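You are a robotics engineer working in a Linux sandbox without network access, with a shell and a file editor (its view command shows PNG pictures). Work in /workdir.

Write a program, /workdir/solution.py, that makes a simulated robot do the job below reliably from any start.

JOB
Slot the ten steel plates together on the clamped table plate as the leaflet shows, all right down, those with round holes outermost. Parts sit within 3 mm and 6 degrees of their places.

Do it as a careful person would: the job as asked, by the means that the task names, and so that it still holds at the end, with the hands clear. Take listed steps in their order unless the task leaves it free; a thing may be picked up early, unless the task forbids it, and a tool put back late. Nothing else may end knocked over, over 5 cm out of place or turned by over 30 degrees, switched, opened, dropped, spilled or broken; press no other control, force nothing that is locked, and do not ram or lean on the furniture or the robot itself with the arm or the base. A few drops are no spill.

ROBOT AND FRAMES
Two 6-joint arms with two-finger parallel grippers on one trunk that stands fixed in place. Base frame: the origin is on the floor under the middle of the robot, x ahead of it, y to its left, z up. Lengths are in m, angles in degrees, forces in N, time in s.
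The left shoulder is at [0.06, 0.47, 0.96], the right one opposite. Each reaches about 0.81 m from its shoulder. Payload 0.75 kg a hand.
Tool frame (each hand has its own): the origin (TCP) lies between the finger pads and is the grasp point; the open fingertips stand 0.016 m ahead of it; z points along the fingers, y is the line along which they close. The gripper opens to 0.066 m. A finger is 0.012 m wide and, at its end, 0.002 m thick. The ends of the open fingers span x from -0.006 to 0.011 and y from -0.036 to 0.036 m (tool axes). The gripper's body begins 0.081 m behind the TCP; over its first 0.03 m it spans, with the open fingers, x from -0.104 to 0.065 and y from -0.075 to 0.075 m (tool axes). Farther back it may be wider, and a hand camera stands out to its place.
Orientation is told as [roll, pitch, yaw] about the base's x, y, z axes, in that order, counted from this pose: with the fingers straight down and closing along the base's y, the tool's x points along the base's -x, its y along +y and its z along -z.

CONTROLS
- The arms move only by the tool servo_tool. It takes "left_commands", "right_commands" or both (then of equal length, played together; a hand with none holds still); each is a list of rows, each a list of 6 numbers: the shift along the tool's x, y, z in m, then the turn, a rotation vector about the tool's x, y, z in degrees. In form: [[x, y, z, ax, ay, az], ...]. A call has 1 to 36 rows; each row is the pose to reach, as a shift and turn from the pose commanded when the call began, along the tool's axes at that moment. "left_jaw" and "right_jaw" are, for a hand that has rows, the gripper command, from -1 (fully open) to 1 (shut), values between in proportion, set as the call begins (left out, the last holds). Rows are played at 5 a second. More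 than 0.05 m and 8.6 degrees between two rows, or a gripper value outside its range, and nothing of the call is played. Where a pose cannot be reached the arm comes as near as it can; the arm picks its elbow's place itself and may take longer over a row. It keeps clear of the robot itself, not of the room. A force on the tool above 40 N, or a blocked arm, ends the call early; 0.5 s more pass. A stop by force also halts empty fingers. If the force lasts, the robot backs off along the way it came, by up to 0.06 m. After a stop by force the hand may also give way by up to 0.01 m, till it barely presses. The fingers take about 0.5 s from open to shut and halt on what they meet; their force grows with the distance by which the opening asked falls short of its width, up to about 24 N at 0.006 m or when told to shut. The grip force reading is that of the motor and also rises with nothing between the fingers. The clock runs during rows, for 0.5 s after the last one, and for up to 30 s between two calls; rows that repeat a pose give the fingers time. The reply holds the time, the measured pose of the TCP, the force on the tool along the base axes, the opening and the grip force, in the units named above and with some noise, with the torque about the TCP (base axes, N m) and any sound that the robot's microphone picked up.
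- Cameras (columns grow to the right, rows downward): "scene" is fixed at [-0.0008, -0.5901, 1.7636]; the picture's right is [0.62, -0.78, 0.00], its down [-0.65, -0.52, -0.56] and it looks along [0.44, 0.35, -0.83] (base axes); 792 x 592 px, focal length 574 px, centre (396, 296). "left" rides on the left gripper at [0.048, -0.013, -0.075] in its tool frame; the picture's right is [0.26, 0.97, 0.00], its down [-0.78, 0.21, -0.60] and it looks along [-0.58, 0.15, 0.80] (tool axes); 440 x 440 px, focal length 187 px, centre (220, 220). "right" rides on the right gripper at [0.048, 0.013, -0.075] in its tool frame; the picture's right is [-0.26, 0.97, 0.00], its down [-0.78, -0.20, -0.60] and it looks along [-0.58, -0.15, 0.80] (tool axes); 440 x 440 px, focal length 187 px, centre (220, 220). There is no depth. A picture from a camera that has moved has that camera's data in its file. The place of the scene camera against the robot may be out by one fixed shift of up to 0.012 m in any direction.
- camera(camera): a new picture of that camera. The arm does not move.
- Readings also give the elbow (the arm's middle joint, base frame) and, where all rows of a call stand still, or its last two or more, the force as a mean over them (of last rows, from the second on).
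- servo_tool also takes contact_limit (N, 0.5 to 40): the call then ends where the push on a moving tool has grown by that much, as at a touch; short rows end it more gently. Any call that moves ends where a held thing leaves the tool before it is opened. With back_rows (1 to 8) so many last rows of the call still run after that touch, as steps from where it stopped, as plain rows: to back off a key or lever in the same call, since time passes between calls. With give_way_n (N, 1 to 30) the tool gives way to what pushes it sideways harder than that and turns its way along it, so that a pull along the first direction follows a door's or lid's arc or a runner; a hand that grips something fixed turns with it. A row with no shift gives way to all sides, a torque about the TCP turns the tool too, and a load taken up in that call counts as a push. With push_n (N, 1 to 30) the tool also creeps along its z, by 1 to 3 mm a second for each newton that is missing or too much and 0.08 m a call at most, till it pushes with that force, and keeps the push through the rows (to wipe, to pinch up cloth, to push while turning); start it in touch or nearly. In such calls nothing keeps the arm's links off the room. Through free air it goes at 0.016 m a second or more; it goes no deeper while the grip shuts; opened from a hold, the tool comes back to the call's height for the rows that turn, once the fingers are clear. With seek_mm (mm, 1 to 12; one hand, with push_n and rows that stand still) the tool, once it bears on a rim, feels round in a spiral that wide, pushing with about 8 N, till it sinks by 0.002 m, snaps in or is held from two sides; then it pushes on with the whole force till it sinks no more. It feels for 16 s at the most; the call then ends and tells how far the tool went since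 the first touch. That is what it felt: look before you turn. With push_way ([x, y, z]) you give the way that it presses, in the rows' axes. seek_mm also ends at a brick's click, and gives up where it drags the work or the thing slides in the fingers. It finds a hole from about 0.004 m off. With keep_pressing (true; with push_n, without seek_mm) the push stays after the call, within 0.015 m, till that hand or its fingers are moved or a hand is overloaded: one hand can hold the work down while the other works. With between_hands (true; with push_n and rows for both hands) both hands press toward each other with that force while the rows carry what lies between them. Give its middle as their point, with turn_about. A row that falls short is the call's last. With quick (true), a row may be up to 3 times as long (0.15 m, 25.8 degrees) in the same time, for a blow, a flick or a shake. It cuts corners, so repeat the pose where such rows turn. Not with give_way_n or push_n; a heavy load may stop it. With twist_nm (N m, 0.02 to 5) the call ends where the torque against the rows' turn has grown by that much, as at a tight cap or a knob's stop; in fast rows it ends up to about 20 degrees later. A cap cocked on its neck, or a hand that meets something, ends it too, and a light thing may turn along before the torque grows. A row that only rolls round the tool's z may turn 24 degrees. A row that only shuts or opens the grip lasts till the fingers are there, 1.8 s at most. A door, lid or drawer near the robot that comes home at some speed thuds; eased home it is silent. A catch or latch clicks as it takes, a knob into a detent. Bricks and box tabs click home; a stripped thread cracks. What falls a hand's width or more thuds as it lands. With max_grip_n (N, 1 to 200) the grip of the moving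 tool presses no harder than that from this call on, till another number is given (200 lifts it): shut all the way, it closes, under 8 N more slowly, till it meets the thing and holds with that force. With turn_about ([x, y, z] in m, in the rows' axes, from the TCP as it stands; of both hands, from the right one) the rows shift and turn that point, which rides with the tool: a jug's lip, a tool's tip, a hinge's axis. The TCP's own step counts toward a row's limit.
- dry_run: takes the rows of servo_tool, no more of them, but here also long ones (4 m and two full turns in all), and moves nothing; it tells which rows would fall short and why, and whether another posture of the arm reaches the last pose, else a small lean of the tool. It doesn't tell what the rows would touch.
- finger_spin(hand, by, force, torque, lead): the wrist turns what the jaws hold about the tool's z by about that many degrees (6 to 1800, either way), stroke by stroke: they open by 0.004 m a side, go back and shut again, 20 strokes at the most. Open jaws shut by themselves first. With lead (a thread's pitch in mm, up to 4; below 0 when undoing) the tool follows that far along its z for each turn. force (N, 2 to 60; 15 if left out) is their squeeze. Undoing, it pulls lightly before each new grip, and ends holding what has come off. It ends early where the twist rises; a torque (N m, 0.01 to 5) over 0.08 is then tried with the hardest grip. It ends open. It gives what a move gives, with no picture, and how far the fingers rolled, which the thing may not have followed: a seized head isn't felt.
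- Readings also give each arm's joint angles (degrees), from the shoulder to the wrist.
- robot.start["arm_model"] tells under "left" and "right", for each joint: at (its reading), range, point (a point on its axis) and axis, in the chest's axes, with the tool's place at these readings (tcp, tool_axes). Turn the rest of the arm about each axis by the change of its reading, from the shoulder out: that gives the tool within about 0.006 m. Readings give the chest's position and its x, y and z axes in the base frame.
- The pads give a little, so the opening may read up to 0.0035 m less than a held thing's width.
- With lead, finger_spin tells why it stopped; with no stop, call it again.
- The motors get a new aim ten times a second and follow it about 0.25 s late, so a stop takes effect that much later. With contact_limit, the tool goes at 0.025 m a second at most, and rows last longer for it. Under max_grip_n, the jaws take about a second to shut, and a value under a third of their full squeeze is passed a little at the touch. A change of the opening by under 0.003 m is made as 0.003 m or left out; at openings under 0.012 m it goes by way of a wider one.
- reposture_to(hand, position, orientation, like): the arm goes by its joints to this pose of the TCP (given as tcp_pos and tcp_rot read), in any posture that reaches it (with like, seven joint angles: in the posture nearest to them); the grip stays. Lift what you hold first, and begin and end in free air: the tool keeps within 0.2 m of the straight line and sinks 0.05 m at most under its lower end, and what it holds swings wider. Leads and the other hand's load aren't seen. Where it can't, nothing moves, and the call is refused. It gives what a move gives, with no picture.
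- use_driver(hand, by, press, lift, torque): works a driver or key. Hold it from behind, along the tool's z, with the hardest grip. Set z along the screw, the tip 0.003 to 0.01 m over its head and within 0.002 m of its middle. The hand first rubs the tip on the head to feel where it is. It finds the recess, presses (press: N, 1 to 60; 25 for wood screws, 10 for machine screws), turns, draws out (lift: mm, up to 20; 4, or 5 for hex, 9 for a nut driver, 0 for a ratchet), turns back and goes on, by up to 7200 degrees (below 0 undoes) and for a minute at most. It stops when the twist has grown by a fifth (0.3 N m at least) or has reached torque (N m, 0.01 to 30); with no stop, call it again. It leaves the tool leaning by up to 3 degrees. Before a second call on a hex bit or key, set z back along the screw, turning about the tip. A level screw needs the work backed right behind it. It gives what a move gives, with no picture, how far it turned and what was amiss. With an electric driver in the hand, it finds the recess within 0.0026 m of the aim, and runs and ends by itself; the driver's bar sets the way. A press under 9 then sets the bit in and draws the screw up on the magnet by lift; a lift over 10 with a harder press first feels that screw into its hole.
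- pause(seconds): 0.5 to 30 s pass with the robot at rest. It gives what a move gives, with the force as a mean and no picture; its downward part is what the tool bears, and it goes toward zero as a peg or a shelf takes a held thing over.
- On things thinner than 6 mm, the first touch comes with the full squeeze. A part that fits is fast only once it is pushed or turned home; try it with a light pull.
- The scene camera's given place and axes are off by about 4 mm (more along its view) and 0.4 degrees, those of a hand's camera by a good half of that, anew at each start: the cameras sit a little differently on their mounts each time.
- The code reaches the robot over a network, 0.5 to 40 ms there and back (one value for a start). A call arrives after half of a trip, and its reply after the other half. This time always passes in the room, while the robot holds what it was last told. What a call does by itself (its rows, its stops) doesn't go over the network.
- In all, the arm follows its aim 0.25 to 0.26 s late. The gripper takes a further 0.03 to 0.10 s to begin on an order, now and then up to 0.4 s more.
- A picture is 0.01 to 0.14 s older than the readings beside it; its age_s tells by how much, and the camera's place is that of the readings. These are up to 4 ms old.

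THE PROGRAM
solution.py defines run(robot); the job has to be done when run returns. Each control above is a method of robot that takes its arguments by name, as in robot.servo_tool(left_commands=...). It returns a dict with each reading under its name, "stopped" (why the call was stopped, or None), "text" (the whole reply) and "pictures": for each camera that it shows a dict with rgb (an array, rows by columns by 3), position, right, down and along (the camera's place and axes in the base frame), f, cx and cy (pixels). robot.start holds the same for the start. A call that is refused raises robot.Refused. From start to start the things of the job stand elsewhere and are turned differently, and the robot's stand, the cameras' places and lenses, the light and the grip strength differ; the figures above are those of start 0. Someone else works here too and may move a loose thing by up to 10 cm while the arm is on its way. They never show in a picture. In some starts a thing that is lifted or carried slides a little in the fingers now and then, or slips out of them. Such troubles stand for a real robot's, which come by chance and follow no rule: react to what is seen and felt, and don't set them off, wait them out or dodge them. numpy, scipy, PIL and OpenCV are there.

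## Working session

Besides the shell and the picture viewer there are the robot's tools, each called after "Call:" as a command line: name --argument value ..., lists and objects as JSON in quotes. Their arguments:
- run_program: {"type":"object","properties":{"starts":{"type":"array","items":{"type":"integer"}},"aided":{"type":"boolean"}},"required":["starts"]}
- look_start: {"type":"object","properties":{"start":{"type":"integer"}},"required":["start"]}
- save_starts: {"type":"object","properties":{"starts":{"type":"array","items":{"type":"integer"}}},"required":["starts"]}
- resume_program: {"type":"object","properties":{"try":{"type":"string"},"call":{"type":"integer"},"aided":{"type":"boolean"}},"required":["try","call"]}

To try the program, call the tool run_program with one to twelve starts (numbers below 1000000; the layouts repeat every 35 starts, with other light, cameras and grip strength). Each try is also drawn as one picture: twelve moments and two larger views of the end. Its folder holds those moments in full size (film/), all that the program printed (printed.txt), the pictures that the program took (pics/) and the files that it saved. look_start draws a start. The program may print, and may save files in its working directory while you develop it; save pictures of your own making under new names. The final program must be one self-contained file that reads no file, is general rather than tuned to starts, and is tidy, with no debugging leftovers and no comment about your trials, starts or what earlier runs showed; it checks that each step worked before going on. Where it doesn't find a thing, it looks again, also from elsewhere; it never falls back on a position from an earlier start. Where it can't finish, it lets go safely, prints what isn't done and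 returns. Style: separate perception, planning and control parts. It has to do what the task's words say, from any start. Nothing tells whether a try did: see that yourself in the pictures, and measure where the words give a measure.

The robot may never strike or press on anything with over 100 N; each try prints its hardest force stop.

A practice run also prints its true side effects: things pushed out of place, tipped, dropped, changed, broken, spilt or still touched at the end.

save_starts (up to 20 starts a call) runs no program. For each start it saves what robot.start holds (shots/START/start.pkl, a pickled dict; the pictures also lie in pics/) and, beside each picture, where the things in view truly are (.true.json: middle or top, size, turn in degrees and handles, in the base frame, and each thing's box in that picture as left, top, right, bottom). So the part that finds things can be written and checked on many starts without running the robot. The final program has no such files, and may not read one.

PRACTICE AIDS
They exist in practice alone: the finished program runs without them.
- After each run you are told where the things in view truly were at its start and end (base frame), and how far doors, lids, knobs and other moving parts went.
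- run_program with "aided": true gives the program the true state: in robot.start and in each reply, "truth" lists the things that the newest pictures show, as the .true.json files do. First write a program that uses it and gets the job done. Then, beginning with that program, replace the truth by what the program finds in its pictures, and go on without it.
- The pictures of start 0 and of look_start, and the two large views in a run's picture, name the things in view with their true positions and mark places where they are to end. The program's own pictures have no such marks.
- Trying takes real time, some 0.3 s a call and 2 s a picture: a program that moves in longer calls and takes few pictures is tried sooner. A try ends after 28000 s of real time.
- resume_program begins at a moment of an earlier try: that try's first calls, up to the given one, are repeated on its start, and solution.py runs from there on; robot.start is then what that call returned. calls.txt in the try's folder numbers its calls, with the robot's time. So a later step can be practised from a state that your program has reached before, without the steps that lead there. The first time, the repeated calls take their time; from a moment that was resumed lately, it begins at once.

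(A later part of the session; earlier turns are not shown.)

```bash
cd /workdir && cat src/b_track.py src/d_sight.py
```

```text
# ======================================================================================
# Perception: the parts' edges are fitted to the pictures
# ======================================================================================
class Frame:
    """A pose in a parent frame (or the room), with what is known of it before a fit."""

    def __init__(self, local, parent=None, shape=None):
        self.local, self.parent, self.shape = local, parent, shape
        self.expected, self.covariance = local, None

    def expect(self, local, covariance):
        self.local, self.expected, self.covariance = local, local, covariance

    def chain(self):
        return [self] + (self.parent.chain() if self.parent else [])

    @property
    def world(self):
        return self.parent.world @ self.local if self.parent else self.local


def camera_pose(picture):
    axes = np.array([picture['right'], picture['down'], picture['along']]).T
    return pose(picture['position'], Rotation.from_matrix(axes).as_matrix())


class View:
    """A picture, the frame of its camera and the pixels that the robot hides."""
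    BINS = 12

    def __init__(self, picture, frame):
        self.frame, self.rgb = frame, np.ascontiguousarray(picture['rgb'])
        self.focal, self.centre = picture['f'], np.array([picture['cx'], picture['cy']]) - 0.5
        self.size = np.array(self.rgb.shape[1::-1])
        self.image = cv2.GaussianBlur(np.sqrt(self.rgb.astype(np.float32) / 255 + 0.02), (0, 0), 0.7)
        self.slope = [cv2.Sobel(self.image, cv2.CV_32F, 1 - k, k, ksize=3, scale=0.125) for k in (0, 1)]
        strength = np.sqrt((self.slope[0] ** 2 + self.slope[1] ** 2).sum(2))
        self.noise = max(float(np.percentile(strength, 35)), 0.003)
        self.hidden = np.zeros(self.rgb.shape[:2], np.uint8)
        self.maps = {}

    def pixels(self, local):
        return local[..., :2] / np.maximum(local[..., 2:], 1e-3) * self.focal + self.centre

    def project(self, points):
        return self.pixels(apply(inverse(self.frame.world), points))

    def hide(self, corners, margin):
        """Leave out the pixels of a convex solid, given by its corners in the room."""
        near = 0.004
        local = apply(inverse(self.frame.world), corners)
        front, back = local[local[:, 2] > near], local[local[:, 2] <= near]
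        if len(front):
            cuts = [a + (b - a) * (a[2] - near) / (a[2] - b[2]) for a in front for b in back]
            hull = cv2.convexHull(np.round(self.pixels(np.array(list(front) + cuts))).astype(np.int32))
            cv2.fillConvexPoly(self.hidden, hull, 1)
            cv2.polylines(self.hidden, [hull], True, 1, 2 * margin + 1)

    def clear(self, pixels):
        inside = ((pixels > 3) & (pixels < self.size - 4)).all(-1)
        cells = np.clip(np.round(pixels).astype(int), 0, self.size - 1)
        return inside & (self.hidden[cells[..., 1], cells[..., 0]] == 0)

    @staticmethod
    def sample(image, pixels):
        flat = pixels.reshape(len(pixels), -1, 2).astype(np.float32)
        values = cv2.remap(image, flat[..., 0], flat[..., 1], cv2.INTER_LINEAR, borderMode=cv2.BORDER_REPLICATE)
        return values.reshape(pixels.shape[:-1] + image.shape[2:])

    def saturate(self, strength):
        return strength ** 2 / (strength ** 2 + (3 * self.noise) ** 2)

    def edge_maps(self, blur):
        """For each direction, how much an edge across it stands out near each pixel."""
        if not self.maps:
            maps = []
            for angle in np.arange(self.BINS) * np.pi / self.BINS:
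                c, s = np.float32(np.cos(angle)), np.float32(np.sin(angle))
                across = np.linalg.norm(self.slope[0] * c + self.slope[1] * s, axis=2)
                along = np.linalg.norm(self.slope[1] * c - self.slope[0] * s, axis=2)
                maps.append(self.saturate(np.maximum(across - 1.5 * along, 0)) * (self.hidden == 0))
            self.maps[0] = maps
        if blur not in self.maps:
            grow = np.ones((2 * (blur // 2) + 1,) * 2, np.uint8)
            grown = [cv2.dilate(cv2.GaussianBlur(m, (0, 0), 0.8), grow) for m in self.maps[0]]
            maps = np.array([cv2.GaussianBlur(m, (0, 0), 0.5 * blur) - 0.7 * cv2.GaussianBlur(m, (0, 0), 3 + 2 * blur)
                             for m in grown])
            maps[:, [0, -1]] = maps[:, :, [0, -1]] = 0
            self.maps[blur] = maps
        return self.maps[blur]

    def find_edges(self, pixels, normals, reach):
        """Distance along each normal to the likeliest edge within reach, and its weight."""
        steps = np.arange(-reach - 1, reach + 1.01, 0.5)
        tangents = normals[:, ::-1] * (-1, 1)
        spots = (pixels[:, None, None] + normals[:, None, None] * steps[:, None, None]
                 + tangents[:, None, None] * np.array([-1.2, 0, 1.2])[:, None])
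        gx, gy = (self.sample(g, spots).mean(2) for g in self.slope)
        nx, ny = normals[:, 0, None, None], normals[:, 1, None, None]
        across, along = np.linalg.norm(gx * nx + gy * ny, axis=2), np.linalg.norm(gy * nx - gx * ny, axis=2)
        before, middle, after = across[:, :-2], across[:, 1:-1], across[:, 2:]
        strength = np.maximum(middle - along[:, 1:-1], 0) * ((middle > before) & (middle >= after))
        best = np.argmax(np.sqrt(strength) * np.exp(-(steps[1:-1] / reach) ** 2), axis=1)
        before, middle, after, strength = (a[np.arange(len(best)), best] for a in (before, middle, after, strength))
        peak = np.clip(0.25 * (after - before) / np.maximum(2 * middle - before - after, 1e-9), -0.25, 0.25)
        return steps[1:-1][best] + peak, self.saturate(strength)


class Outline:
    """Samples on those edges of a part that a view should show. Edges that fall on one line count once."""

    def __init__(self, view, part, solids, spacing=2.5):
        self.view, self.part = view, part
        shape, place, eye = part.shape, part.world, view.frame.world[:3, 3]
        rays = apply(inverse(place), eye) - shape.points
        keep = np.flatnonzero(np.maximum((rays * shape.normals).sum(1), (rays * shape.walls).sum(1)) > 0)
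        points = apply(place, shape.points[keep])
        ahead = apply(inverse(view.frame.world), points)[:, 2] > 0.02
        keep = keep[ahead & view.clear(view.project(points))]
        ends = [view.project(apply(place, shape.points[keep] + k * shape.tangents[keep] * shape.lengths[keep, None]))
                for k in (0, 1)]
        run = np.cumsum(np.linalg.norm(ends[1] - ends[0], axis=1)) // spacing
        keep = keep[np.diff(run, prepend=0) > 0]
        for solid in solids:
            back = inverse(solid.world)
            keep = keep[~solid.shape.hides(apply(back, eye), apply(back @ place, shape.points[keep]))]
        pixels = view.project(apply(place, shape.points[keep]))
        crowd = cKDTree(pixels).query_ball_point(pixels, spacing / 2, return_length=True)
        keep = keep[np.diff(np.cumsum(1 / crowd) // 1, prepend=0) > 0]
        self.index, self.points, self.tangents = keep, shape.points[keep], shape.tangents[keep]

    def __len__(self):
        return len(self.index)

    def drawn(self):
        """The samples in camera axes, their pixels and the edge normals there."""
        place = inverse(self.view.frame.world) @ self.part.world
        local = apply(place, self.points)
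        pixels = self.view.pixels(local)
        run = self.view.pixels(local + self.tangents @ place[:3, :3].T * 1e-4) - pixels
        return local, pixels, run[:, ::-1] * (-1, 1) / np.maximum(np.linalg.norm(run, axis=1, keepdims=True), 1e-12)

    def motion(self, free):
        """How the samples' pixels move with a change of each free frame: samples x 2 x (6 per frame)."""
        local = self.drawn()[0]
        camera = self.view.frame.world
        lens = np.zeros((len(self), 2, 3))
        lens[:, 0, 0] = lens[:, 1, 1] = 1
        lens[:, :, 2] = -local[:, :2] / local[:, 2:]
        lens *= (self.view.focal / local[:, 2])[:, None, None]
        blocks = []
        for frame in free:
            sign = (frame in self.part.chain()) - (frame in self.view.frame.chain())
            relative = inverse(frame.world) @ camera
            by_shift = sign * lens @ relative[:3, :3].T
            blocks += [by_shift, np.cross(apply(relative, local)[:, None], by_shift)]
        return np.concatenate(blocks, axis=2)

    def support(self):
        """For each sample, how well the picture shows an edge right there (0 to 1)."""
        if not len(self):
            return np.zeros(0)
        _, pixels, normals = self.drawn()
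        distance, weight = self.view.find_edges(pixels, normals, 1.5)
        return weight * np.exp(-(distance / 0.9) ** 2)


class Fit:
    """Moves the free frames until the parts' edges lie on the edges in the views."""
    PIXEL_ERROR = 1.5

    def __init__(self, views, parts, free, solids):
        self.views, self.parts, self.free, self.solids = views, parts, free, solids
        self.covariance = None

    def outlines(self, spacing=2.5):
        found = [Outline(view, part, self.solids, spacing) for view in self.views for part in self.parts]
        return [outline for outline in found if len(outline)]

    def state(self):
        return [frame.local for frame in self.free]

    def restore(self, state):
        for frame, local in zip(self.free, state):
            frame.local = local

    def move(self, step):
        for frame, d in zip(self.free, step.reshape(-1, 6)):
            frame.local = frame.local @ change(d)

    def prior(self):
        """The free frames' offsets from what was expected, and the weight of that expectation."""
        weight = np.zeros((6 * len(self.free),) * 2)
        for k, frame in enumerate(self.free):
            weight[6 * k:6 * k + 6, 6 * k:6 * k + 6] = np.linalg.inv(frame.covariance)
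        return np.concatenate([difference(frame.expected, frame.local) for frame in self.free]), weight

    def refine(self, reaches=(4, 3, 2, 2, 1.5, 1.5)):
        outlines = []
        for count, reach in enumerate(reaches):
            if count % 3 == 0:
                outlines = self.outlines()
            offset, prior = self.prior()
            rows, distances, weights = [np.zeros((0, len(offset)))], [[]], [[]]
            for outline in outlines:
                _, pixels, normals = outline.drawn()
                distance, weight = outline.view.find_edges(pixels, normals, reach)
                rows.append(np.einsum('ni,nij->nj', normals, outline.motion(self.free)))
                distances.append(distance)
                weights.append(weight / self.PIXEL_ERROR ** 2)
            rows, distances, weights = np.vstack(rows), np.concatenate(distances), np.concatenate(weights)
            step = np.zeros(len(offset))
            for _ in range(4):
                robust = weights / (1 + ((distances - rows @ step) / (0.45 * reach)) ** 2) ** 2
                normal = rows.T @ (rows * robust[:, None]) + prior
                step = np.linalg.solve(normal, rows.T @ (robust * distances) - prior @ offset)
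            self.move(step)
            self.covariance = np.linalg.inv(normal)

    def score(self, sizes):
        """How well the views show the parts; no view counts for more than the given number of samples."""
        offset, prior = self.prior()
        outlines = self.outlines()
        seen = [np.concatenate([[]] + [o.support() - 0.25 for o in outlines if o.view is view]) for view in self.views]
        return sum(s.sum() * min(size / max(len(s), 1), 1) for s, size in zip(seen, sizes)) - 1.5 * offset @ prior @ offset

    def search(self, tries=3):
        """Look for the poses all over their expected spread, then refine the best few."""
        start, rng = self.state(), np.random.default_rng(0)
        outlines = self.outlines()
        sizes = [sum(len(o) for o in outlines if o.view is view) + 20 for view in self.views]
        outlines = self.outlines(6.0)
        candidates = [np.zeros(6 * len(self.free))]
        if outlines:
            candidates += self.coarse_steps(outlines, rng, tries)
        results = []
        for step in candidates:
            self.restore(start)
            self.move(step)
            self.refine((3, 2, 2, 1.5))
            results.append((self.score(sizes), len(results), self.state()))
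        self.restore(max(results)[2])
        self.refine((2, 1.5, 1.5))

    def coarse_steps(self, outlines, rng, count):
        offset, prior = self.prior()
        root = np.linalg.cholesky(np.linalg.inv(prior))
        drawn = []
        for outline in outlines:
            _, pixels, normals = outline.drawn()
            bins = np.round(np.arctan2(normals[:, 1], normals[:, 0]) * View.BINS / np.pi).astype(int) % View.BINS
            drawn.append((outline.view, pixels.astype(np.float32), bins, outline.motion(self.free)))
        moves = np.vstack([motion.reshape(-1, len(offset)) for *_, motion in drawn])
        seen = moves.T @ moves * 2 / len(moves)

        def scores(steps, blur):
            total = -0.25 * np.einsum('ki,ij,kj->k', steps + offset, prior, steps + offset)
            for view, pixels, bins, motion in drawn:
                moved = (steps @ motion.reshape(-1, len(offset)).T).astype(np.float32).reshape(len(steps), -1, 2)
                cells = np.clip(moved + pixels + 0.5, 0, view.size - 1).astype(np.int32)
                total += view.edge_maps(blur)[bins, cells[..., 1], cells[..., 0]].sum(1)
            return total

        def distinct(steps, values, apart, limit):
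            steps, chosen = steps[np.argsort(-values)], []
            while len(steps) and len(chosen) < limit:
                chosen.append(steps[0])
                gaps = steps - steps[0]
                steps = steps[np.einsum('ki,ij,kj->k', gaps, seen, gaps) > apart ** 2]
            return np.array(chosen)

        steps = rng.standard_normal((2500, len(offset))) @ root.T * 1.2 - offset
        for blur, keep in ((8, 60), (6, 50), (4, 40), (4, 30), (2, 20), (2, 12)):
            best = distinct(steps, scores(steps, blur), 0.5 * blur, keep)
            scatter = np.linalg.cholesky(np.linalg.inv(prior + seen * 6 / blur ** 2))
            steps = np.repeat(best, 900 // keep, axis=0)
            steps = np.vstack([best, steps + rng.standard_normal(steps.shape) @ scatter.T * 0.8])
        return list(distinct(steps, scores(steps, 2), 2.0, count))



# ======================================================================================
# Perception: finding the parts, and keeping track of them and of the hands
# ======================================================================================
SEEN, CLEARLY_SEEN = 0.36, 0.48


class Plate(Frame):
    def __init__(self, local, length):
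        super().__init__(local, shape=PLATE_SHAPES[length, False])
        self.length, self.holed = length, False
        self.seat, self.parked = None, False

    def set_holed(self, holed):
        self.holed, self.shape = holed, PLATE_SHAPES[self.length, holed]

    def attach(self, parent):
        world = self.world
        self.parent, self.local = parent, inverse(parent.world) @ world if parent else world

    def face(self, place):
        """Of the plate's two like frames, take the one that is turned least from this place."""
        if self.world[:3, 0] @ place[:3, 0] < 0:
            self.local = self.local @ turn('z', 180)

    @property
    def down(self):
        """Whether both ends of the plate are right down in its seat."""
        corners = [(x, 0, 0) for x in (-self.length / 2, self.length / 2)]
        return (np.abs(apply(inverse(self.seat) @ self.world, corners) - corners) < (0.003, 0.003, 0.0025)).all()

    def overlaps(self, other):
        along, across, _ = np.abs(apply(inverse(other.world) @ self.world, [(0, 0, HEIGHT)])[0])
        return across < 0.015 and along < (self.length + other.length) / 2 - 0.01

    def matches(self, other):
        return self.length == other.length and np.linalg.norm(self.world[:2, 3] - other.world[:2, 3]) < 0.008


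def support(views, parts, solids):
    """How well the views show the parts' edges, from 0 to 1."""
    values = np.concatenate([Outline(view, part, solids).support() for view in views for part in parts])
    return values.sum() / (len(values) + 5)


def evidence(views, plate, solids):
    """How much speaks for a plate's being in its place, less what speaks against it."""
    return sum((Outline(view, plate, solids).support() - 0.25).sum() for view in views)


def sweep(view, image, centre, span, cell, step, response):
    """Draw an image onto a level plane, turned step by step, and list the peaks of a response: (value, pose)."""
    camera, size = view.frame.world, int(span / cell)
    lens = np.array([[view.focal, 0, view.centre[0]], [0, view.focal, view.centre[1]], [0, 0, 1]])
    rays = np.dstack([*np.meshgrid(*map(np.arange, view.size)), np.ones_like(image)]) @ (camera[:3, :3] @ np.linalg.inv(lens)).T
    usable = (view.hidden == 0) & (rays[..., 2] < -0.35 * np.linalg.norm(rays, axis=2))
    layers, peaks = np.dstack([image, usable]).astype(np.float32), []
    for yaw in np.arange(0, 180, step):
        plane = pose(centre) @ turn('z', yaw) @ shift(-span / 2, -span / 2)
        warp = lens @ (inverse(camera) @ plane)[:3, [0, 1, 3]] * (cell, cell, 1)
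        level = cv2.warpPerspective(layers, warp, (size, size), flags=cv2.WARP_INVERSE_MAP | cv2.INTER_LINEAR)
        values = response(level[..., 0], level[..., 1] > 0.99)
        tops = np.argwhere((values == cv2.dilate(values, np.ones((9, 31)))) & (values > 0.1))
        tops = tops[np.argsort(-values[tuple(tops.T)])[:20]]
        peaks += [(values[row, column], plane @ shift(column * cell, row * cell)) for row, column in tops]
    return peaks


def best_distinct(peaks, alike, count):
    distinct = []
    for _, thing in sorted(peaks, key=lambda peak: -peak[0]):
        if len(distinct) < count and not any(alike(thing, other) for other in distinct):
            distinct.append(thing)
    return distinct


def box_mean(image, cell, width, height):
    return cv2.blur(image.astype(np.float32), (int(width / cell) | 1, int(height / cell) | 1))


def table_candidates(view):
    """Places at which yellow spots lie like the table plate's clamps."""
    cell = 0.004

    def response(yellow, usable):
        spots = view.saturate(np.maximum(box_mean(yellow, cell, 0.02, 0.02) - box_mean(yellow, cell, 0.05, 0.05), 0) / 3)
        spots = cv2.dilate(spots * (box_mean(usable, cell, 0.05, 0.05) > 0.99), np.ones((3, 3)))
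        clamps = np.sort([np.roll(spots, (-round(y / cell), -round(x / cell)), (0, 1)) for x, y in CLAMPS], axis=0)
        return clamps[:3].mean(0) - 2 * np.maximum(box_mean(yellow, cell, 0.14, 0.14), 0)

    yellow = view.image[..., :2].mean(2) - view.image[..., 2]
    peaks = [peak for level in np.arange(0.6, 0.95, 0.04) for peak in sweep(view, yellow, (0.55, 0, level), 1.1, cell, 3, response)]
    return best_distinct(peaks, lambda a, b: np.linalg.norm(difference(a, b) * (1, 1, 1, 0, 0, 0.1)) < 0.06, 6)


def plate_candidates(view, level):
    """Plates whose top edges would be the thin warm or bright lines in a view."""
    cell, found = 0.002, []
    ahead = view.frame.world[:3, 3] + 0.15 * view.frame.world[:3, 2]
    for length in (LONG, SHORT):
        def response(warmth, usable):
            ridge = np.maximum(warmth - np.maximum(np.roll(warmth, 3, 0), np.roll(warmth, -3, 0)), 0)
            ridge = cv2.dilate(view.saturate(ridge / 4) * cv2.erode(usable.astype(np.uint8), np.ones((7, 1))), np.ones((2, 1)))
            end, reach = box_mean(ridge, cell, 0.024, cell), int((length / 2 + 0.018) / cell)
            return box_mean(ridge, cell, length, cell) - 0.4 * (np.roll(end, reach, 1) + np.roll(end, -reach, 1))

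        peaks = sweep(view, 2 * view.image[..., 0] - view.image[..., 2], (*ahead[:2], level + HEIGHT), 0.8, cell, 1.5, response)
        found += best_distinct([(value, Plate(place @ shift(z=-HEIGHT), length)) for value, place in peaks if value > 0.3],
                               Plate.overlaps, 9)
    return found


class Sight:
    """What is known of the table plate, the plates and the hands, kept up to date from pictures."""

    def __init__(self, robot, arms):
        self.robot = robot
        self.hands = {arm: Frame(arm.reading) for arm in arms}
        self.cameras = {arm: Frame(inverse(arm.reading) @ camera_pose(robot.start['pictures'][arm.hand]), self.hands[arm])
                        for arm in arms}
        self.table, self.plates, self.views = None, [], []

    @property
    def parts(self):
        return [self.table] + self.plates

    def update_hands(self):
        for arm, hand in self.hands.items():
            tool, covariance = arm.believed()
            hand.expect(tool, covariance + spread(1.5, 0.6))

    def hand_view(self, arm):
        view = View(self.robot.camera(camera=arm.hand)['pictures'][arm.hand], self.cameras[arm])
        for other, hand in self.hands.items():
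            for piece in fingers(other.width) + ([] if other is arm else GRIPPER_BODY):
                view.hide(apply(hand.world, piece), 6 if other is arm else 4)
        return view

    def scene_view(self):
        picture = self.robot.camera(camera='scene')['pictures']['scene']
        return View(picture, Frame(camera_pose(picture)))

    def find_table(self, view, tilt=0.3):
        """Look for the table plate in a view whose camera may be tilted by so many degrees."""
        found = [(0, None)]
        for place in table_candidates(view):
            table = Frame(place, shape=TABLE_SHAPE)
            table.expect(place, spread(np.array([15, 15, 25]), np.array([tilt, tilt, 2.5])))
            Fit([view], [table], [table], [table]).search()
            found.append((support([view], [table], [table]), table))
        seen, table = max(found, key=lambda entry: entry[0])
        if seen > 0.45:
            yaw = (np.arctan2(table.local[1, 0], table.local[0, 0]) / DEG + 90) % 180 - 90
            self.table = Frame(pose(table.local[:3, 3]) @ turn('z', yaw), shape=TABLE_SHAPE)
        return self.table

    def register(self, view, hand, parts):
        """Find a hand's true pose from the parts at rest in its picture. A pose far off needs better evidence."""
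        expected, covariance = hand.expected, hand.covariance
        Fit([view], parts, [hand], self.parts).search()
        near, seen = hand.local, support([view], parts, self.parts)
        if seen < CLEARLY_SEEN:
            hand.expect(expected, covariance * 6)
            Fit([view], parts, [hand], self.parts).search()
            if support([view], parts, self.parts) > max(seen + 0.06, CLEARLY_SEEN - 0.04):
                return True
            hand.expect(expected, covariance)
        hand.local = near if seen > 0.3 else expected
        return seen > 0.3

    def look(self, arms, plate=None, covariance=None, steady=False):
        """Place these hands' cameras against the parts at rest, and find one plate. Returns how well it shows."""
        self.update_hands()
        resting = [part for part in self.parts if steady or part is not plate]
        views = {arm: self.hand_view(arm) for arm in arms}
        arms = [arm for arm in arms if self.register(views[arm], self.hands[arm], resting)]
        self.views, free = [views[arm] for arm in arms], [self.hands[arm] for arm in arms]
        if not arms:
            return 0
        if plate:
            plate.expect(plate.local, covariance)
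            Fit(self.views, [plate], [plate], self.parts).search()
        fit = Fit(self.views, self.parts, free + [plate] * bool(plate), self.parts)
        fit.refine((2, 1.5, 1.5))
        for k, arm in enumerate(arms):
            doubt = max(CLEARLY_SEEN - support([self.views[k]], self.parts, self.parts), 0) * 10
            own = fit.covariance[6 * k:6 * k + 6, 6 * k:6 * k + 6]
            arm.error.add(arm.reading, arm.load, free[k].local, own + spread(2 * doubt, 0.7 * doubt))
        return min(support([view], [plate] if plate else resting, self.parts) for view in self.views)

    def examine(self, plate):
        """Find in the last pictures whether a slotted plate is in its seat, leans in it (long) or stands proud (short)."""
        def score(offset):
            plate.local = plate.seat @ offset
            return evidence(self.views, plate, self.parts)

        if plate.length == LONG:
            faults = [turn('x', way * lean) for way in (-1, 1) for lean in np.arange(5, 13, 1.5)]
        else:
            faults = [shift(z=height) @ turn('y', slant) for height in np.arange(0.002, 0.0201, 0.002)
                      for slant in np.array([-1, -0.5, 0, 0.5, 1]) * height / 0.075 / DEG]
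            faults = [fault for fault in faults if apply(fault, [(-0.085, 0, 0), (0.085, 0, 0)])[:, 2].max() > 0.003]
        fault = max(faults, key=score)
        score(fault if score(fault) > score(np.eye(4)) + 3 else np.eye(4))


class Survey:
    """Finds the plates that stand loose, from several pictures of the hands' cameras."""
    COUNTS = {LONG: len(LONG_SEATS), SHORT: len(SHORT_SEATS)}

    def __init__(self, sight):
        self.sight, self.known = sight, list(sight.plates)
        self.views, self.guesses, self.found = [], [], []

    def add_view(self, arm):
        sight = self.sight
        if not sight.look([arm]):
            return
        view, hand = sight.views[0], Frame(sight.hands[arm].local)
        hand.expected, hand.covariance = sight.hands[arm].expected, sight.hands[arm].covariance
        view.frame = Frame(sight.cameras[arm].local, hand)
        self.views.append(view)
        level = np.median([plate.world[2, 3] for plate in self.found] or sight.table.world[2, 3] - TAB_DEPTH)
        for plate in plate_candidates(view, level):
            if not any(map(plate.overlaps, self.known)) and not any(map(plate.matches, self.found)):
                plate.expect(plate.local, spread(np.array([7, 3, 3]), np.array([0.7, 0.3, 1.0])))
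                Fit([view], [plate], [plate], self.solids(plate)).search()
                self.guesses.append(plate)
        view.maps.clear()
        for _ in range(2):
            self.choose()
            Fit(self.views, sight.parts, [view.frame.parent for view in self.views] + self.found, sight.parts).refine()

    def solids(self, plate):
        return [plate] + [other for other in self.sight.plates if not plate.overlaps(other)]

    def choose(self):
        """Keep as many guesses as there are plates: those that all pictures together bear out best."""
        ranked = []
        for plate in self.guesses:
            def score(place):
                plate.local = place
                return evidence(self.views, plate, self.solids(plate))

            upright = pose(plate.local[:3, 3]) @ turn('z', np.arctan2(plate.local[1, 0], plate.local[0, 0]) / DEG)
            slots_on = [upright @ shift(count * PITCH) for count in (0, -1, 1)]
            plate.expect(max(slots_on, key=score), spread(5, np.array([0.7, 0.2, 1.0])))
            Fit(self.views, [plate], [plate], self.solids(plate)).refine((3, 2, 1.5))
            ranked.append((score(plate.local), plate))
        self.guesses = [plate for value, plate in ranked if value > 0]
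        ranked = [(value, plate) for value, plate in ranked if value > 10 and support(self.views, [plate], self.solids(plate)) > 0.33]
        chosen = self.known + best_distinct(ranked, Plate.overlaps, len(ranked))
        self.sight.plates = [plate for length, count in self.COUNTS.items()
                             for plate in [plate for plate in chosen if plate.length == length][:count]]
        self.found = [plate for plate in self.sight.plates if plate not in self.known]

    def holes(self, plate):
        """How well the pictures show round holes in a plate."""
        plate.set_holed(True)
        seen = []
        for view in self.views:
            eye = apply(inverse(plate.world), view.frame.world[:3, 3])
            if abs(eye[1]) > 0.3 * np.linalg.norm(eye):
                outline = Outline(view, plate, self.sight.parts, 1.5)
                seen += list(outline.support()[plate.shape.loop[outline.index] > 0])
        return sum(seen) / (len(seen) + 10)

    def complete(self):
        """Whether all plates are found in two pictures each, and the holed ones clearly told from the rest."""
        sight, clear = self.sight, True
        for length, count in self.COUNTS.items():
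            plates = [plate for plate in sight.plates if plate.length == length]
            holes = [self.holes(plate) if plate in self.found else float(plate.holed) for plate in plates]
            plain, holed = sorted([0] * 3 + holes)[-3:-1]
            for plate, seen in zip(plates, holes):
                plate.set_holed(seen >= max(holed, 0.22))
            clear &= len(plates) == count and holed > max(1.4 * plain, 0.22)
        return clear and all(sum(support([view], [plate], sight.parts) > SEEN for view in self.views) >= 2 for plate in self.found)
```

```bash
cd /workdir && cat src/c_arm.py; cat dbg.py dbg_run.py mk.sh
```

```text
# ======================================================================================
# Control: one arm, with its sag, its friction and the error of its readings
# ======================================================================================
FINGERS_DOWN = pose(axes=np.diag([-1.0, 1.0, -1.0]))
JOINTS = [0, 1, 3, 4, 5, 6]
OPEN = 0.066
STRETCHED, BENT, WELL_BENT = 29, 36, 50


class Trouble(Exception):
    """A step did not work."""


def tool_pose(reply, hand):
    axes = Rotation.from_euler('xyz', reply[hand + '_tcp_rot'], degrees=True).as_matrix()
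    return pose(reply[hand + '_tcp_pos'], axes) @ FINGERS_DOWN


class Kinematics:
    def __init__(self, model, chest):
        self.rest = np.radians(model['at'])[JOINTS]
        self.limits = np.radians(model['range'])[JOINTS]
        self.points = apply(chest, np.array(model['point'])[JOINTS])
        axes = np.array(model['axis'])[JOINTS] @ chest[:3, :3].T
        self.axes = axes / np.linalg.norm(axes, axis=1, keepdims=True)
        self.tool = chest @ pose(model['tcp'], Rotation.from_matrix(np.array(model['tool_axes']).T).as_matrix())
        self.shoulder, self.wrist = self.points[1], apply(inverse(self.tool), self.points[4])
        self.links = np.linalg.norm([self.points[2] - self.shoulder, self.points[4] - self.points[2]], axis=1)
        self.zeros = self.rest[1:3] - self.bends(self.tool)

    def bends(self, tool):
        """The upper arm's angle from upright and the elbow's bend that bring the wrist behind this tool pose."""
        (upper, fore), way = self.links, apply(tool, self.wrist) - self.shoulder
        bend = np.arccos(np.clip((way @ way - upper ** 2 - fore ** 2) / (2 * upper * fore), -1, 1))
        rise = np.arctan2(fore * np.sin(bend), upper + fore * np.cos(bend))
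        return np.array([np.arctan2(np.hypot(*way[:2]), way[2]) - rise, bend])

    def posture(self, tool):
        """The joint angles for a pose with the elbow up and the wrist bent down."""
        way, rest = apply(tool, self.wrist) - self.shoulder, self.points[4] - self.shoulder
        waist = self.rest[0] + (np.arctan2(way[1], way[0]) - np.arctan2(rest[1], rest[0])) * self.axes[0, 2]
        angles = np.r_[waist, self.bends(tool) + self.zeros, 0, 1, 0]
        angles[5] = difference(self.forward(angles)[0], tool)[5] * np.sign(self.axes[5] @ self.tool[:3, 2])
        angles = self.solve(tool, angles)[0]
        if np.sin(angles[4]) < 0:
            angles[3:] = angles[3] + np.pi, -angles[4], angles[5] + np.pi
        return (angles + np.pi) % (2 * np.pi) - np.pi

    def forward(self, angles):
        """The tool's pose, its Jacobian and the joints' places."""
        turns = Rotation.from_rotvec(self.axes * (angles - self.rest)[:, None]).as_matrix()
        chain, axes, points = np.eye(4), [], []
        for rotation, axis, point in zip(turns, self.axes, self.points):
            axes.append(chain[:3, :3] @ axis)
            points.append(apply(chain, point))
            chain = chain @ pose(point - rotation @ point, rotation)
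        tool, axes, points = chain @ self.tool, np.array(axes), np.array(points)
        return tool, np.vstack([np.cross(axes, tool[:3, 3] - points).T, axes.T]), points

    def solve(self, target, angles, braced=False):
        """Joint angles for a pose, near the given ones, and how far (m) they miss it. Braced, the shoulder stays."""
        angles, scale = np.array(angles), np.repeat([1, 0.05 if braced else 0.2], 3)
        for _ in range(40):
            tool, jacobian, _ = self.forward(angles)
            error = (difference(tool, target).reshape(2, 3) @ tool[:3, :3].T).ravel() * scale
            if np.linalg.norm(error) < 1e-5:
                break
            jacobian = jacobian * scale[:, None] * (1, not braced, 1, 1, 1, 1)
            step = np.linalg.solve(jacobian.T @ jacobian + 2e-5 * np.eye(6), jacobian.T @ error)
            angles += step * min(1, 0.5 / np.abs(step).max())
            angles[2] = max(angles[2], 16 * DEG)
        return angles, np.linalg.norm(error)


class ReadingError:
    """Learns from pictures how far the tool truly is from where it is read (a Gaussian process)."""

    def __init__(self):
        self.places, self.errors, self.noises = [], [], []

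    @staticmethod
    def place(reading, load):
        return np.r_[reading[:3, 3] / 0.25, reading[:3, :3].ravel() / 1.3, load / 6]

    @staticmethod
    def kernel(a, b):
        gap = np.linalg.norm(a[:, None] - b, axis=2)
        return (np.kron(np.ones_like(gap), spread(11, 2.2)) + np.kron(np.exp(-gap ** 2 / 2), spread(3, 1.2))
                + np.kron(np.exp(-gap / 0.4), spread(1.2, 0.4)))

    def add(self, reading, load, true, covariance):
        axes = np.kron(np.eye(2), true[:3, :3])
        self.places.append(self.place(reading, load))
        self.errors.append(np.r_[true[:3, 3] - reading[:3, 3],
                                 Rotation.from_matrix(true[:3, :3] @ reading[:3, :3].T).as_rotvec()])
        self.noises.append(axes @ covariance @ axes.T)

    def at(self, reading, load):
        """The error (room axes) expected at a reading, and its covariance."""
        here = self.place(reading, load)[None]
        own = self.kernel(here, here)
        if not self.places:
            return np.zeros(6), own
        places = np.array(self.places)
        ages = np.arange(len(places))[::-1]
        near = np.argsort(np.linalg.norm(places - here, axis=1) + 0.002 * ages)[:14]
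        known = self.kernel(places[near], places[near])
        for k, index in enumerate(near):
            known[6 * k:6 * k + 6, 6 * k:6 * k + 6] += self.noises[index] + spread(0.6, 0.25) * min(ages[index], 2)
        cross = self.kernel(here, places[near])
        gain = np.linalg.solve(known, cross.T).T
        return gain @ np.array(self.errors)[near].ravel(), own - gain @ cross.T

    @staticmethod
    def applied(reading, error):
        return pose(reading[:3, 3] + error[:3], Rotation.from_rotvec(error[3:]).as_matrix() @ reading[:3, :3])


class Arm:
    """Loads are lists of (force on the tool in room axes, where it acts in tool axes)."""
    STIFFNESS = np.array([60.0, 188.0, 270.0, 55.0, 60.0, 20.0])
    FRICTION = np.array([0.13, 0.10, 0.12, 0.08, 0.17, 0.15]) * DEG
    RUBBING = np.array([1.0, 1.0, 0.8, 0.6, 0.65, 1.0])
    LEARNING = np.array([0.35, 0.35, 0.1, 0.2, 0.1, 0.2])
    SHOULDER_MARGIN, MOST_LAG = 2.5 * DEG, 3.85 * DEG

    def __init__(self, robot, hand):
        start = robot.start
        self.robot, self.hand, self.reply = robot, hand, start
        self.side = 1 if hand == 'left' else -1
        chest = pose(start['chest position'], np.array(start['chest axes']).T)
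        self.kinematics = Kinematics(start['arm_model'][hand], chest)
        self.error = ReadingError()
        self.command = self.reading
        self.loads = []
        self.lag_bias = np.zeros((2, 6))

    @property
    def reading(self):
        return tool_pose(self.reply, self.hand)

    @property
    def width(self):
        return self.reply[self.hand + '_width']

    @property
    def angles(self):
        return self.kinematics.solve(self.reading, np.radians(self.reply[self.hand + '_joint angles'])[JOINTS])[0]

    @property
    def load(self):
        return -sum(force[2] for force, _ in self.loads)

    def believed(self):
        """The tool's true pose as far as it is known, and the covariance of that in tool axes."""
        error, covariance = self.error.at(self.reading, self.load)
        tool = self.error.applied(self.reading, error)
        axes = np.kron(np.eye(2), tool[:3, :3])
        return tool, axes.T @ covariance @ axes

    @property
    def tool(self):
        return self.believed()[0]

    def reading_for(self, tool):
        return self.error.applied(tool, -self.error.at(tool, self.load)[0])

    def bends(self, tool):
        return self.kinematics.bends(self.reading_for(tool)) + self.kinematics.zeros

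    def reaches(self, tool, bend=BENT):
        """Whether the arm reaches a pose with its elbow bent by at least so many degrees."""
        shoulder, elbow = self.bends(tool)
        return shoulder <= self.kinematics.limits[1, 1] - self.SHOULDER_MARGIN and elbow >= bend * DEG

    def at_ease(self, tool, bend=BENT):
        """Whether a pose is in reach and well off the wrist's limits and its stretched-out posture."""
        if not self.reaches(tool, bend):
            return False
        wrist, limits = self.kinematics.posture(self.reading_for(tool))[3:], self.kinematics.limits[3:]
        return (wrist > limits[:, 0] + 8 * DEG).all() and (wrist < limits[:, 1] - 8 * DEG).all() and wrist[1] > 13 * DEG

    def lags(self, angles, loads):
        """How far each joint stays from its command while it turns forward (row 0) and backward (row 1)."""
        tool, jacobian, points = self.kinematics.forward(angles)
        wrist = -np.cross(jacobian[3:].T, points[4] - points)[:, 2]
        own = (wrist * (0, 6.1, 3.0, 0, 0, 0) - jacobian[2] * (0, 3.5, 2.6, 1.6, 1.1, 0)) / self.STIFFNESS
        wrench = sum((np.r_[force, np.cross(tool[:3, :3] @ point, force)] for force, point in loads), np.zeros(6))
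        sag = own + wrench @ jacobian / self.STIFFNESS
        friction = self.RUBBING * (self.FRICTION + 0.36 * np.abs(own) + 0.31 * np.abs(sag))
        return np.array([sag - friction, sag + friction]) + self.lag_bias

    def call(self, control, command, **arguments):
        try:
            self.reply = control(**arguments)
        except self.robot.Refused as refusal:
            raise Trouble('a move of the %s arm was refused: %s' % (self.hand, refusal))
        self.command = command
        if self.reply['stopped']:
            self.command = self.reading
            raise Trouble('the %s arm was stopped: %s' % (self.hand, self.reply['stopped']))

    def send(self, commands, jaw=None, **options):
        """Play commanded poses; steps too long for one row are split."""
        poses = [self.command]
        for command in commands:
            start = poses[-1]
            step = difference(start, command)
            count = int(np.ceil(max(np.linalg.norm(step[:3]) / 0.045, np.linalg.norm(step[3:]) / (7.5 * DEG), 1)))
            poses += [between(start, command, (k + 1) / count) for k in range(count)]
        if jaw is not None:
            options[self.hand + '_jaw'] = float(np.clip(1 - 2 * jaw / OPEN, -1, 1))
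        for first in range(1, len(poses), 36):
            chunk = poses[first:first + 36]
            rows = [(difference(self.command, p) / np.array([1, 1, 1, DEG, DEG, DEG])).tolist() for p in chunk]
            self.call(self.robot.servo_tool, chunk[-1], **{self.hand + '_commands': rows}, **options)

    def track(self, path, loads, braced=False, **options):
        """Run along joint waypoints, one to a row, with each joint's lag taken up in advance."""
        previous = self.angles
        forward, backward = self.lags(previous, self.loads)
        lag = previous - self.kinematics.solve(self.command, previous)[0]
        state = np.clip((lag - forward) / np.maximum(backward - forward, 0.05 * DEG), -0.5, 1.5)
        way, commands = np.zeros(6), []
        for row, angles in enumerate(path[:1] + path):
            moving = np.abs(angles - previous) > 0.04 * DEG
            way = np.where(moving, np.sign(angles - previous), way)
            previous = np.where(moving & (row > 0), angles, previous)
            state = np.where(way == 0, state, way < 0)
            if braced:
                state[1] = np.clip(state[2], 0.25, 0.8)
            share = min(row / min(len(path), 4), 1)
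            forward, backward = (1 - share) * self.lags(angles, self.loads) + share * self.lags(angles, loads)
            lag = forward + state * np.maximum(backward - forward, 0.05 * DEG)
            commands.append(self.kinematics.forward(previous - lag)[0])
        self.loads = loads
        self.send(commands + commands[-1:] * 2, **options)
        return way

    def joint_path(self, tools, speed, braced):
        """Joint waypoints through true tool poses at a speed in m/s: along straight lines or, braced, by the joints."""
        here, path = self.reading, [self.angles]
        for goal in map(self.reading_for, tools):
            step = difference(here, goal)
            count = int(np.ceil(max(np.linalg.norm(step[:3]), 0.2 * np.linalg.norm(step[3:]), 1e-6) / (0.2 * speed)))
            for share in [1] if braced else np.arange(1, count + 1) / count:
                angles, miss = self.kinematics.solve(between(here, goal, share), path[-1], braced)
                if miss > 0.004:
                    raise Trouble('the %s arm does not reach that far' % self.hand)
                path += list(np.linspace(path[-1], angles, 1 + (count if braced else 1))[1:])
            here = goal
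        return path[1:]

    def move(self, *tools, speed=0.08, loads=None, free=True, braced=False, **options):
        """Move through true tool poses. In free air, what is left over improves the model of the lags."""
        path = self.joint_path(tools, speed, braced)
        if loads is not None:
            path += path[-1:] * (4 - len(path))
        way = self.track(path, self.loads if loads is None else loads, braced, **options)
        if free:
            left_over = np.clip(self.angles - path[-1], -0.5 * DEG, 0.5 * DEG)
            self.lag_bias += self.LEARNING * left_over * np.array([way > 0, way < 0])

    def nudge(self, tool):
        """Add what is missing to the command, the shoulder left at rest, so that friction gives way in the end."""
        angles = self.angles
        step = np.clip(self.kinematics.solve(self.reading_for(tool), angles, True)[0] - angles, -0.4 * DEG, 0.4 * DEG)
        self.send([self.kinematics.forward(self.kinematics.solve(self.command, angles)[0] + step)[0]] * 2)

    def can_raise(self, loads):
        """Whether the shoulder's motor is strong enough to raise these loads from here."""
        return self.lags(self.angles, loads)[1, 1] < self.MOST_LAG

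    def swing(self, tool):
        """Go to a pose in free air by the joints."""
        goal = self.reading_for(tool)
        like = np.insert(np.degrees(self.kinematics.posture(goal)), 2, 0)
        orientation = Rotation.from_matrix((goal @ FINGERS_DOWN)[:3, :3]).as_euler('xyz', degrees=True)
        self.call(self.robot.reposture_to, goal, hand=self.hand, position=goal[:3, 3].tolist(),
                  orientation=orientation.tolist(), like=like.tolist())

    def set_jaw(self, width, **options):
        self.send([self.command] * 5, jaw=width, **options)
def draw_fit(view, parts, solids, scale=2, lift=0.7):
    im=cv2.resize((255*(view.rgb/255.)**lift).astype(np.uint8),None,fx=scale,fy=scale,interpolation=cv2.INTER_CUBIC)
    cs,_=cv2.findContours(cv2.resize(view.hidden,None,fx=scale,fy=scale,interpolation=0),cv2.RETR_LIST,cv2.CHAIN_APPROX_SIMPLE)
    cv2.drawContours(im,cs,-1,(0,150,255),1)
    for p in parts:
        o=Outline(view,p,solids)
        if not len(o): continue
        px=o.drawn()[1]; s=o.support()
        for (u,v),w in zip((px+0.5)*scale,s):
            u=int(u);v=int(v); im[v:v+1+(scale>2),u:u+1+(scale>2)]=(0,255,0) if w>0.35 else (255,0,0)
    return im

import pickle,time
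np.set_printoptions(suppress=True,linewidth=200,precision=2)
LOG=open('log.txt','w')
def say(*a):
    import builtins; builtins.print(*a,file=LOG,flush=True)
def print(*a):
    import builtins; say('PRINT',*a); builtins.print(*a)
def fmt(d): return np.round(d*np.r_[[1000]*3,[1/DEG]*3],1)
def wdiff(a,b): return np.r_[b[:3,3]-a[:3,3],Rotation.from_matrix(b[:3,:3]@a[:3,:3].T).as_rotvec()]
COUNT=[0]; SEAT=[]; DATA=[]; REC=[]
_look=Sight.look
def look(s,arms,plate=None,covariance=None,**kw):
    t0=time.time(); r=_look(s,arms,plate,covariance,**kw); n=COUNT[0]; COUNT[0]+=1
    txt='#%d c%d '%(n,len(REC[0].calls))+('DROPPED VIEW ' if len(s.views)<len(arms) else '')
    for v in s.views:
        h=v.frame.parent; a=[a for a in arms if s.hands[a] is h][0]
        txt+=' %s surprise %s sup %.2f'%(a.hand[0],fmt(wdiff(h.expected,h.local)),support([v],[p for p in s.parts if p is not plate],s.parts))
        cv2.imwrite('f%03d_%s.jpg'%(n,a.hand),draw_fit(v,s.parts,s.parts)[...,::-1],[1,92])
    if plate and s.views:
        txt+='\n      plate moved %s sup %s'%(fmt(difference(plate.expected,plate.local)),np.array([support([v],[plate],s.parts) for v in s.views]))
        if SEAT: txt+=' off %s'%fmt(difference(SEAT[0],plate.world))+(' tabs %s'%(tab_edges(plate.world,SEAT[0])[:,1:]*1000).round(1).tolist() if plate.length==LONG else '')
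        try:
            W=pose((0.58,0.005,0.754))@inverse(s.table.world)@plate.world; c=apply(W,(0,0,0.022 if plate.length==LONG else 0.025))
            t=min([t for t in TRUTH if 'centre' in t and ('long' if plate.length==LONG else 'short') in t['name']],key=lambda t:np.linalg.norm(c-t['centre']))
            txt+=' ERR %s yaw %.1f tilt %.1f/%s'%(((c-t['centre'])*1000).round(1),(np.arctan2(W[1,0],W[0,0])/DEG-t['yaw']+90)%180-90,np.arccos(W[2,2])/DEG,t['tilt'])
        except Exception: pass
    say(txt); return r
Sight.look=look
_move=Arm.move
def move(a,*T,**kw):
    _move(a,*T,**kw); say('   go',a.hand[0],fmt(wdiff(T[-1],a.tool)),'q',np.degrees(a.angles).round(0),'F',a.reply[a.hand+'_wrist_force'],'w',a.width)
Arm.move=move
_track=Arm.track
def track(a,path,loads,braced=False,**kw):
    q0=a.angles; way=_track(a,path,loads,braced,**kw); q=a.angles
    DATA.append(dict(hand=a.hand,q0=q0,q=q,goal=path[-1],cmd=a.kinematics.solve(a.command,q)[0],way=way,loads=loads,path=path,braced=braced,bias=a.lag_bias.copy(),F=a.reply[a.hand+'_wrist_force']))
    return way
Arm.track=track
def traced(cls,name):
    f=getattr(cls,name)
    def g(*a,**k):
        if name in('place_long','place_short'): SEAT[:]=[a[2]]; say('=== plate',a[1].world[:3,3],'to',a[2][:3,3],'call',len(REC[0].calls))
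        else: say('>',name,'c%d'%len(REC[0].calls))
        if name in('park','slot_in'): SEAT[:]=[a[1]]
        return f(*a,**k)
    setattr(cls,name,g)
for n in 'reach_for close_on carry let_go withdraw set_down drag_in shift_grip slide_home creep stand_up slot_in park pass_level align push_down put_back retreat'.split(): traced(Hand,n)
for n in 'place_long place_short straighten find_plates check'.split(): traced(Job,n)
_complete=Survey.complete
def complete(v):
    r=_complete(v); say('SURVEY',r,'table',fmt(difference(pose((0.58,0.005,0.754)),v.sight.table.world)))
    for p in v.found:
        h=p.holed; W=pose((0.58,0.005,0.754))@inverse(v.sight.table.world)@p.world
        say('   ',p.length,h,(W[:3,3]*1000).round(1),'yaw %.1f holes %.2f'%(np.arctan2(W[1,0],W[0,0])/DEG,v.holes(p)),np.array([support([w],[p],v.sight.parts) for w in v.views])); p.set_holed(h)
    return r
Survey.complete=complete
_examine=Sight.examine
def examine(s,p):
    _examine(s,p); d=difference(p.seat,p.local)
    if np.abs(d).max()>1e-6: say('   FAULT',p.seat[:3,3],fmt(d))
Sight.examine=examine
_nudge=Arm.nudge
def nudge(a,T):
    _nudge(a,T); say('     nudge',fmt(wdiff(T,a.tool)),'F',a.reply[a.hand+'_wrist_force'])
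Arm.nudge=nudge
TRUTH=[]
class Recorder:
    def __init__(s,robot): s.robot=robot; s.start=robot.start; s.Refused=robot.Refused; s.calls=[]
    def __getattr__(s,name):
        f=getattr(s.robot,name)
        def g(**kw):
            r=f(**kw); keep={k:v for k,v in r.items() if k not in('pictures','text','truth')}
            if name=='camera': keep['pictures']={k:dict(p,rgb=cv2.imencode('.png',np.ascontiguousarray(p['rgb']))[1]) for k,p in r['pictures'].items()}
            s.calls.append((name,kw,keep))
            if r.get('truth'): TRUTH[:]=r['truth'] if isinstance(r['truth'],list) else r['truth'].get('things',[])
            if r.get('stopped'): say('   STOPPED call',len(s.calls),r['text'][:400])
            return r
        return g
_run=run
def run(robot):
    robot=Recorder(robot); REC.append(robot); t0=time.time()
    try: _run(robot)
    except Exception as e:
        import traceback; say(traceback.format_exc()); print(repr(e))
    say('real time %.0f'%(time.time()-t0))
    pickle.dump((robot.start,robot.calls),open('replay.pkl','wb')); pickle.dump(DATA,open('data.pkl','wb'))
#!/bin/bash
if [ "$1" = final ]; then cat src/[a-g]_*.py > solution.py; else cat src/[a-g]_*.py dbg.py dbg_run.py "$@" > solution.py; fi
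python3 -m pyflakes solution.py 2>/dev/null | head
python3 -c "import runpy; runpy.run_path('solution.py')['run']; print('imports')"
```

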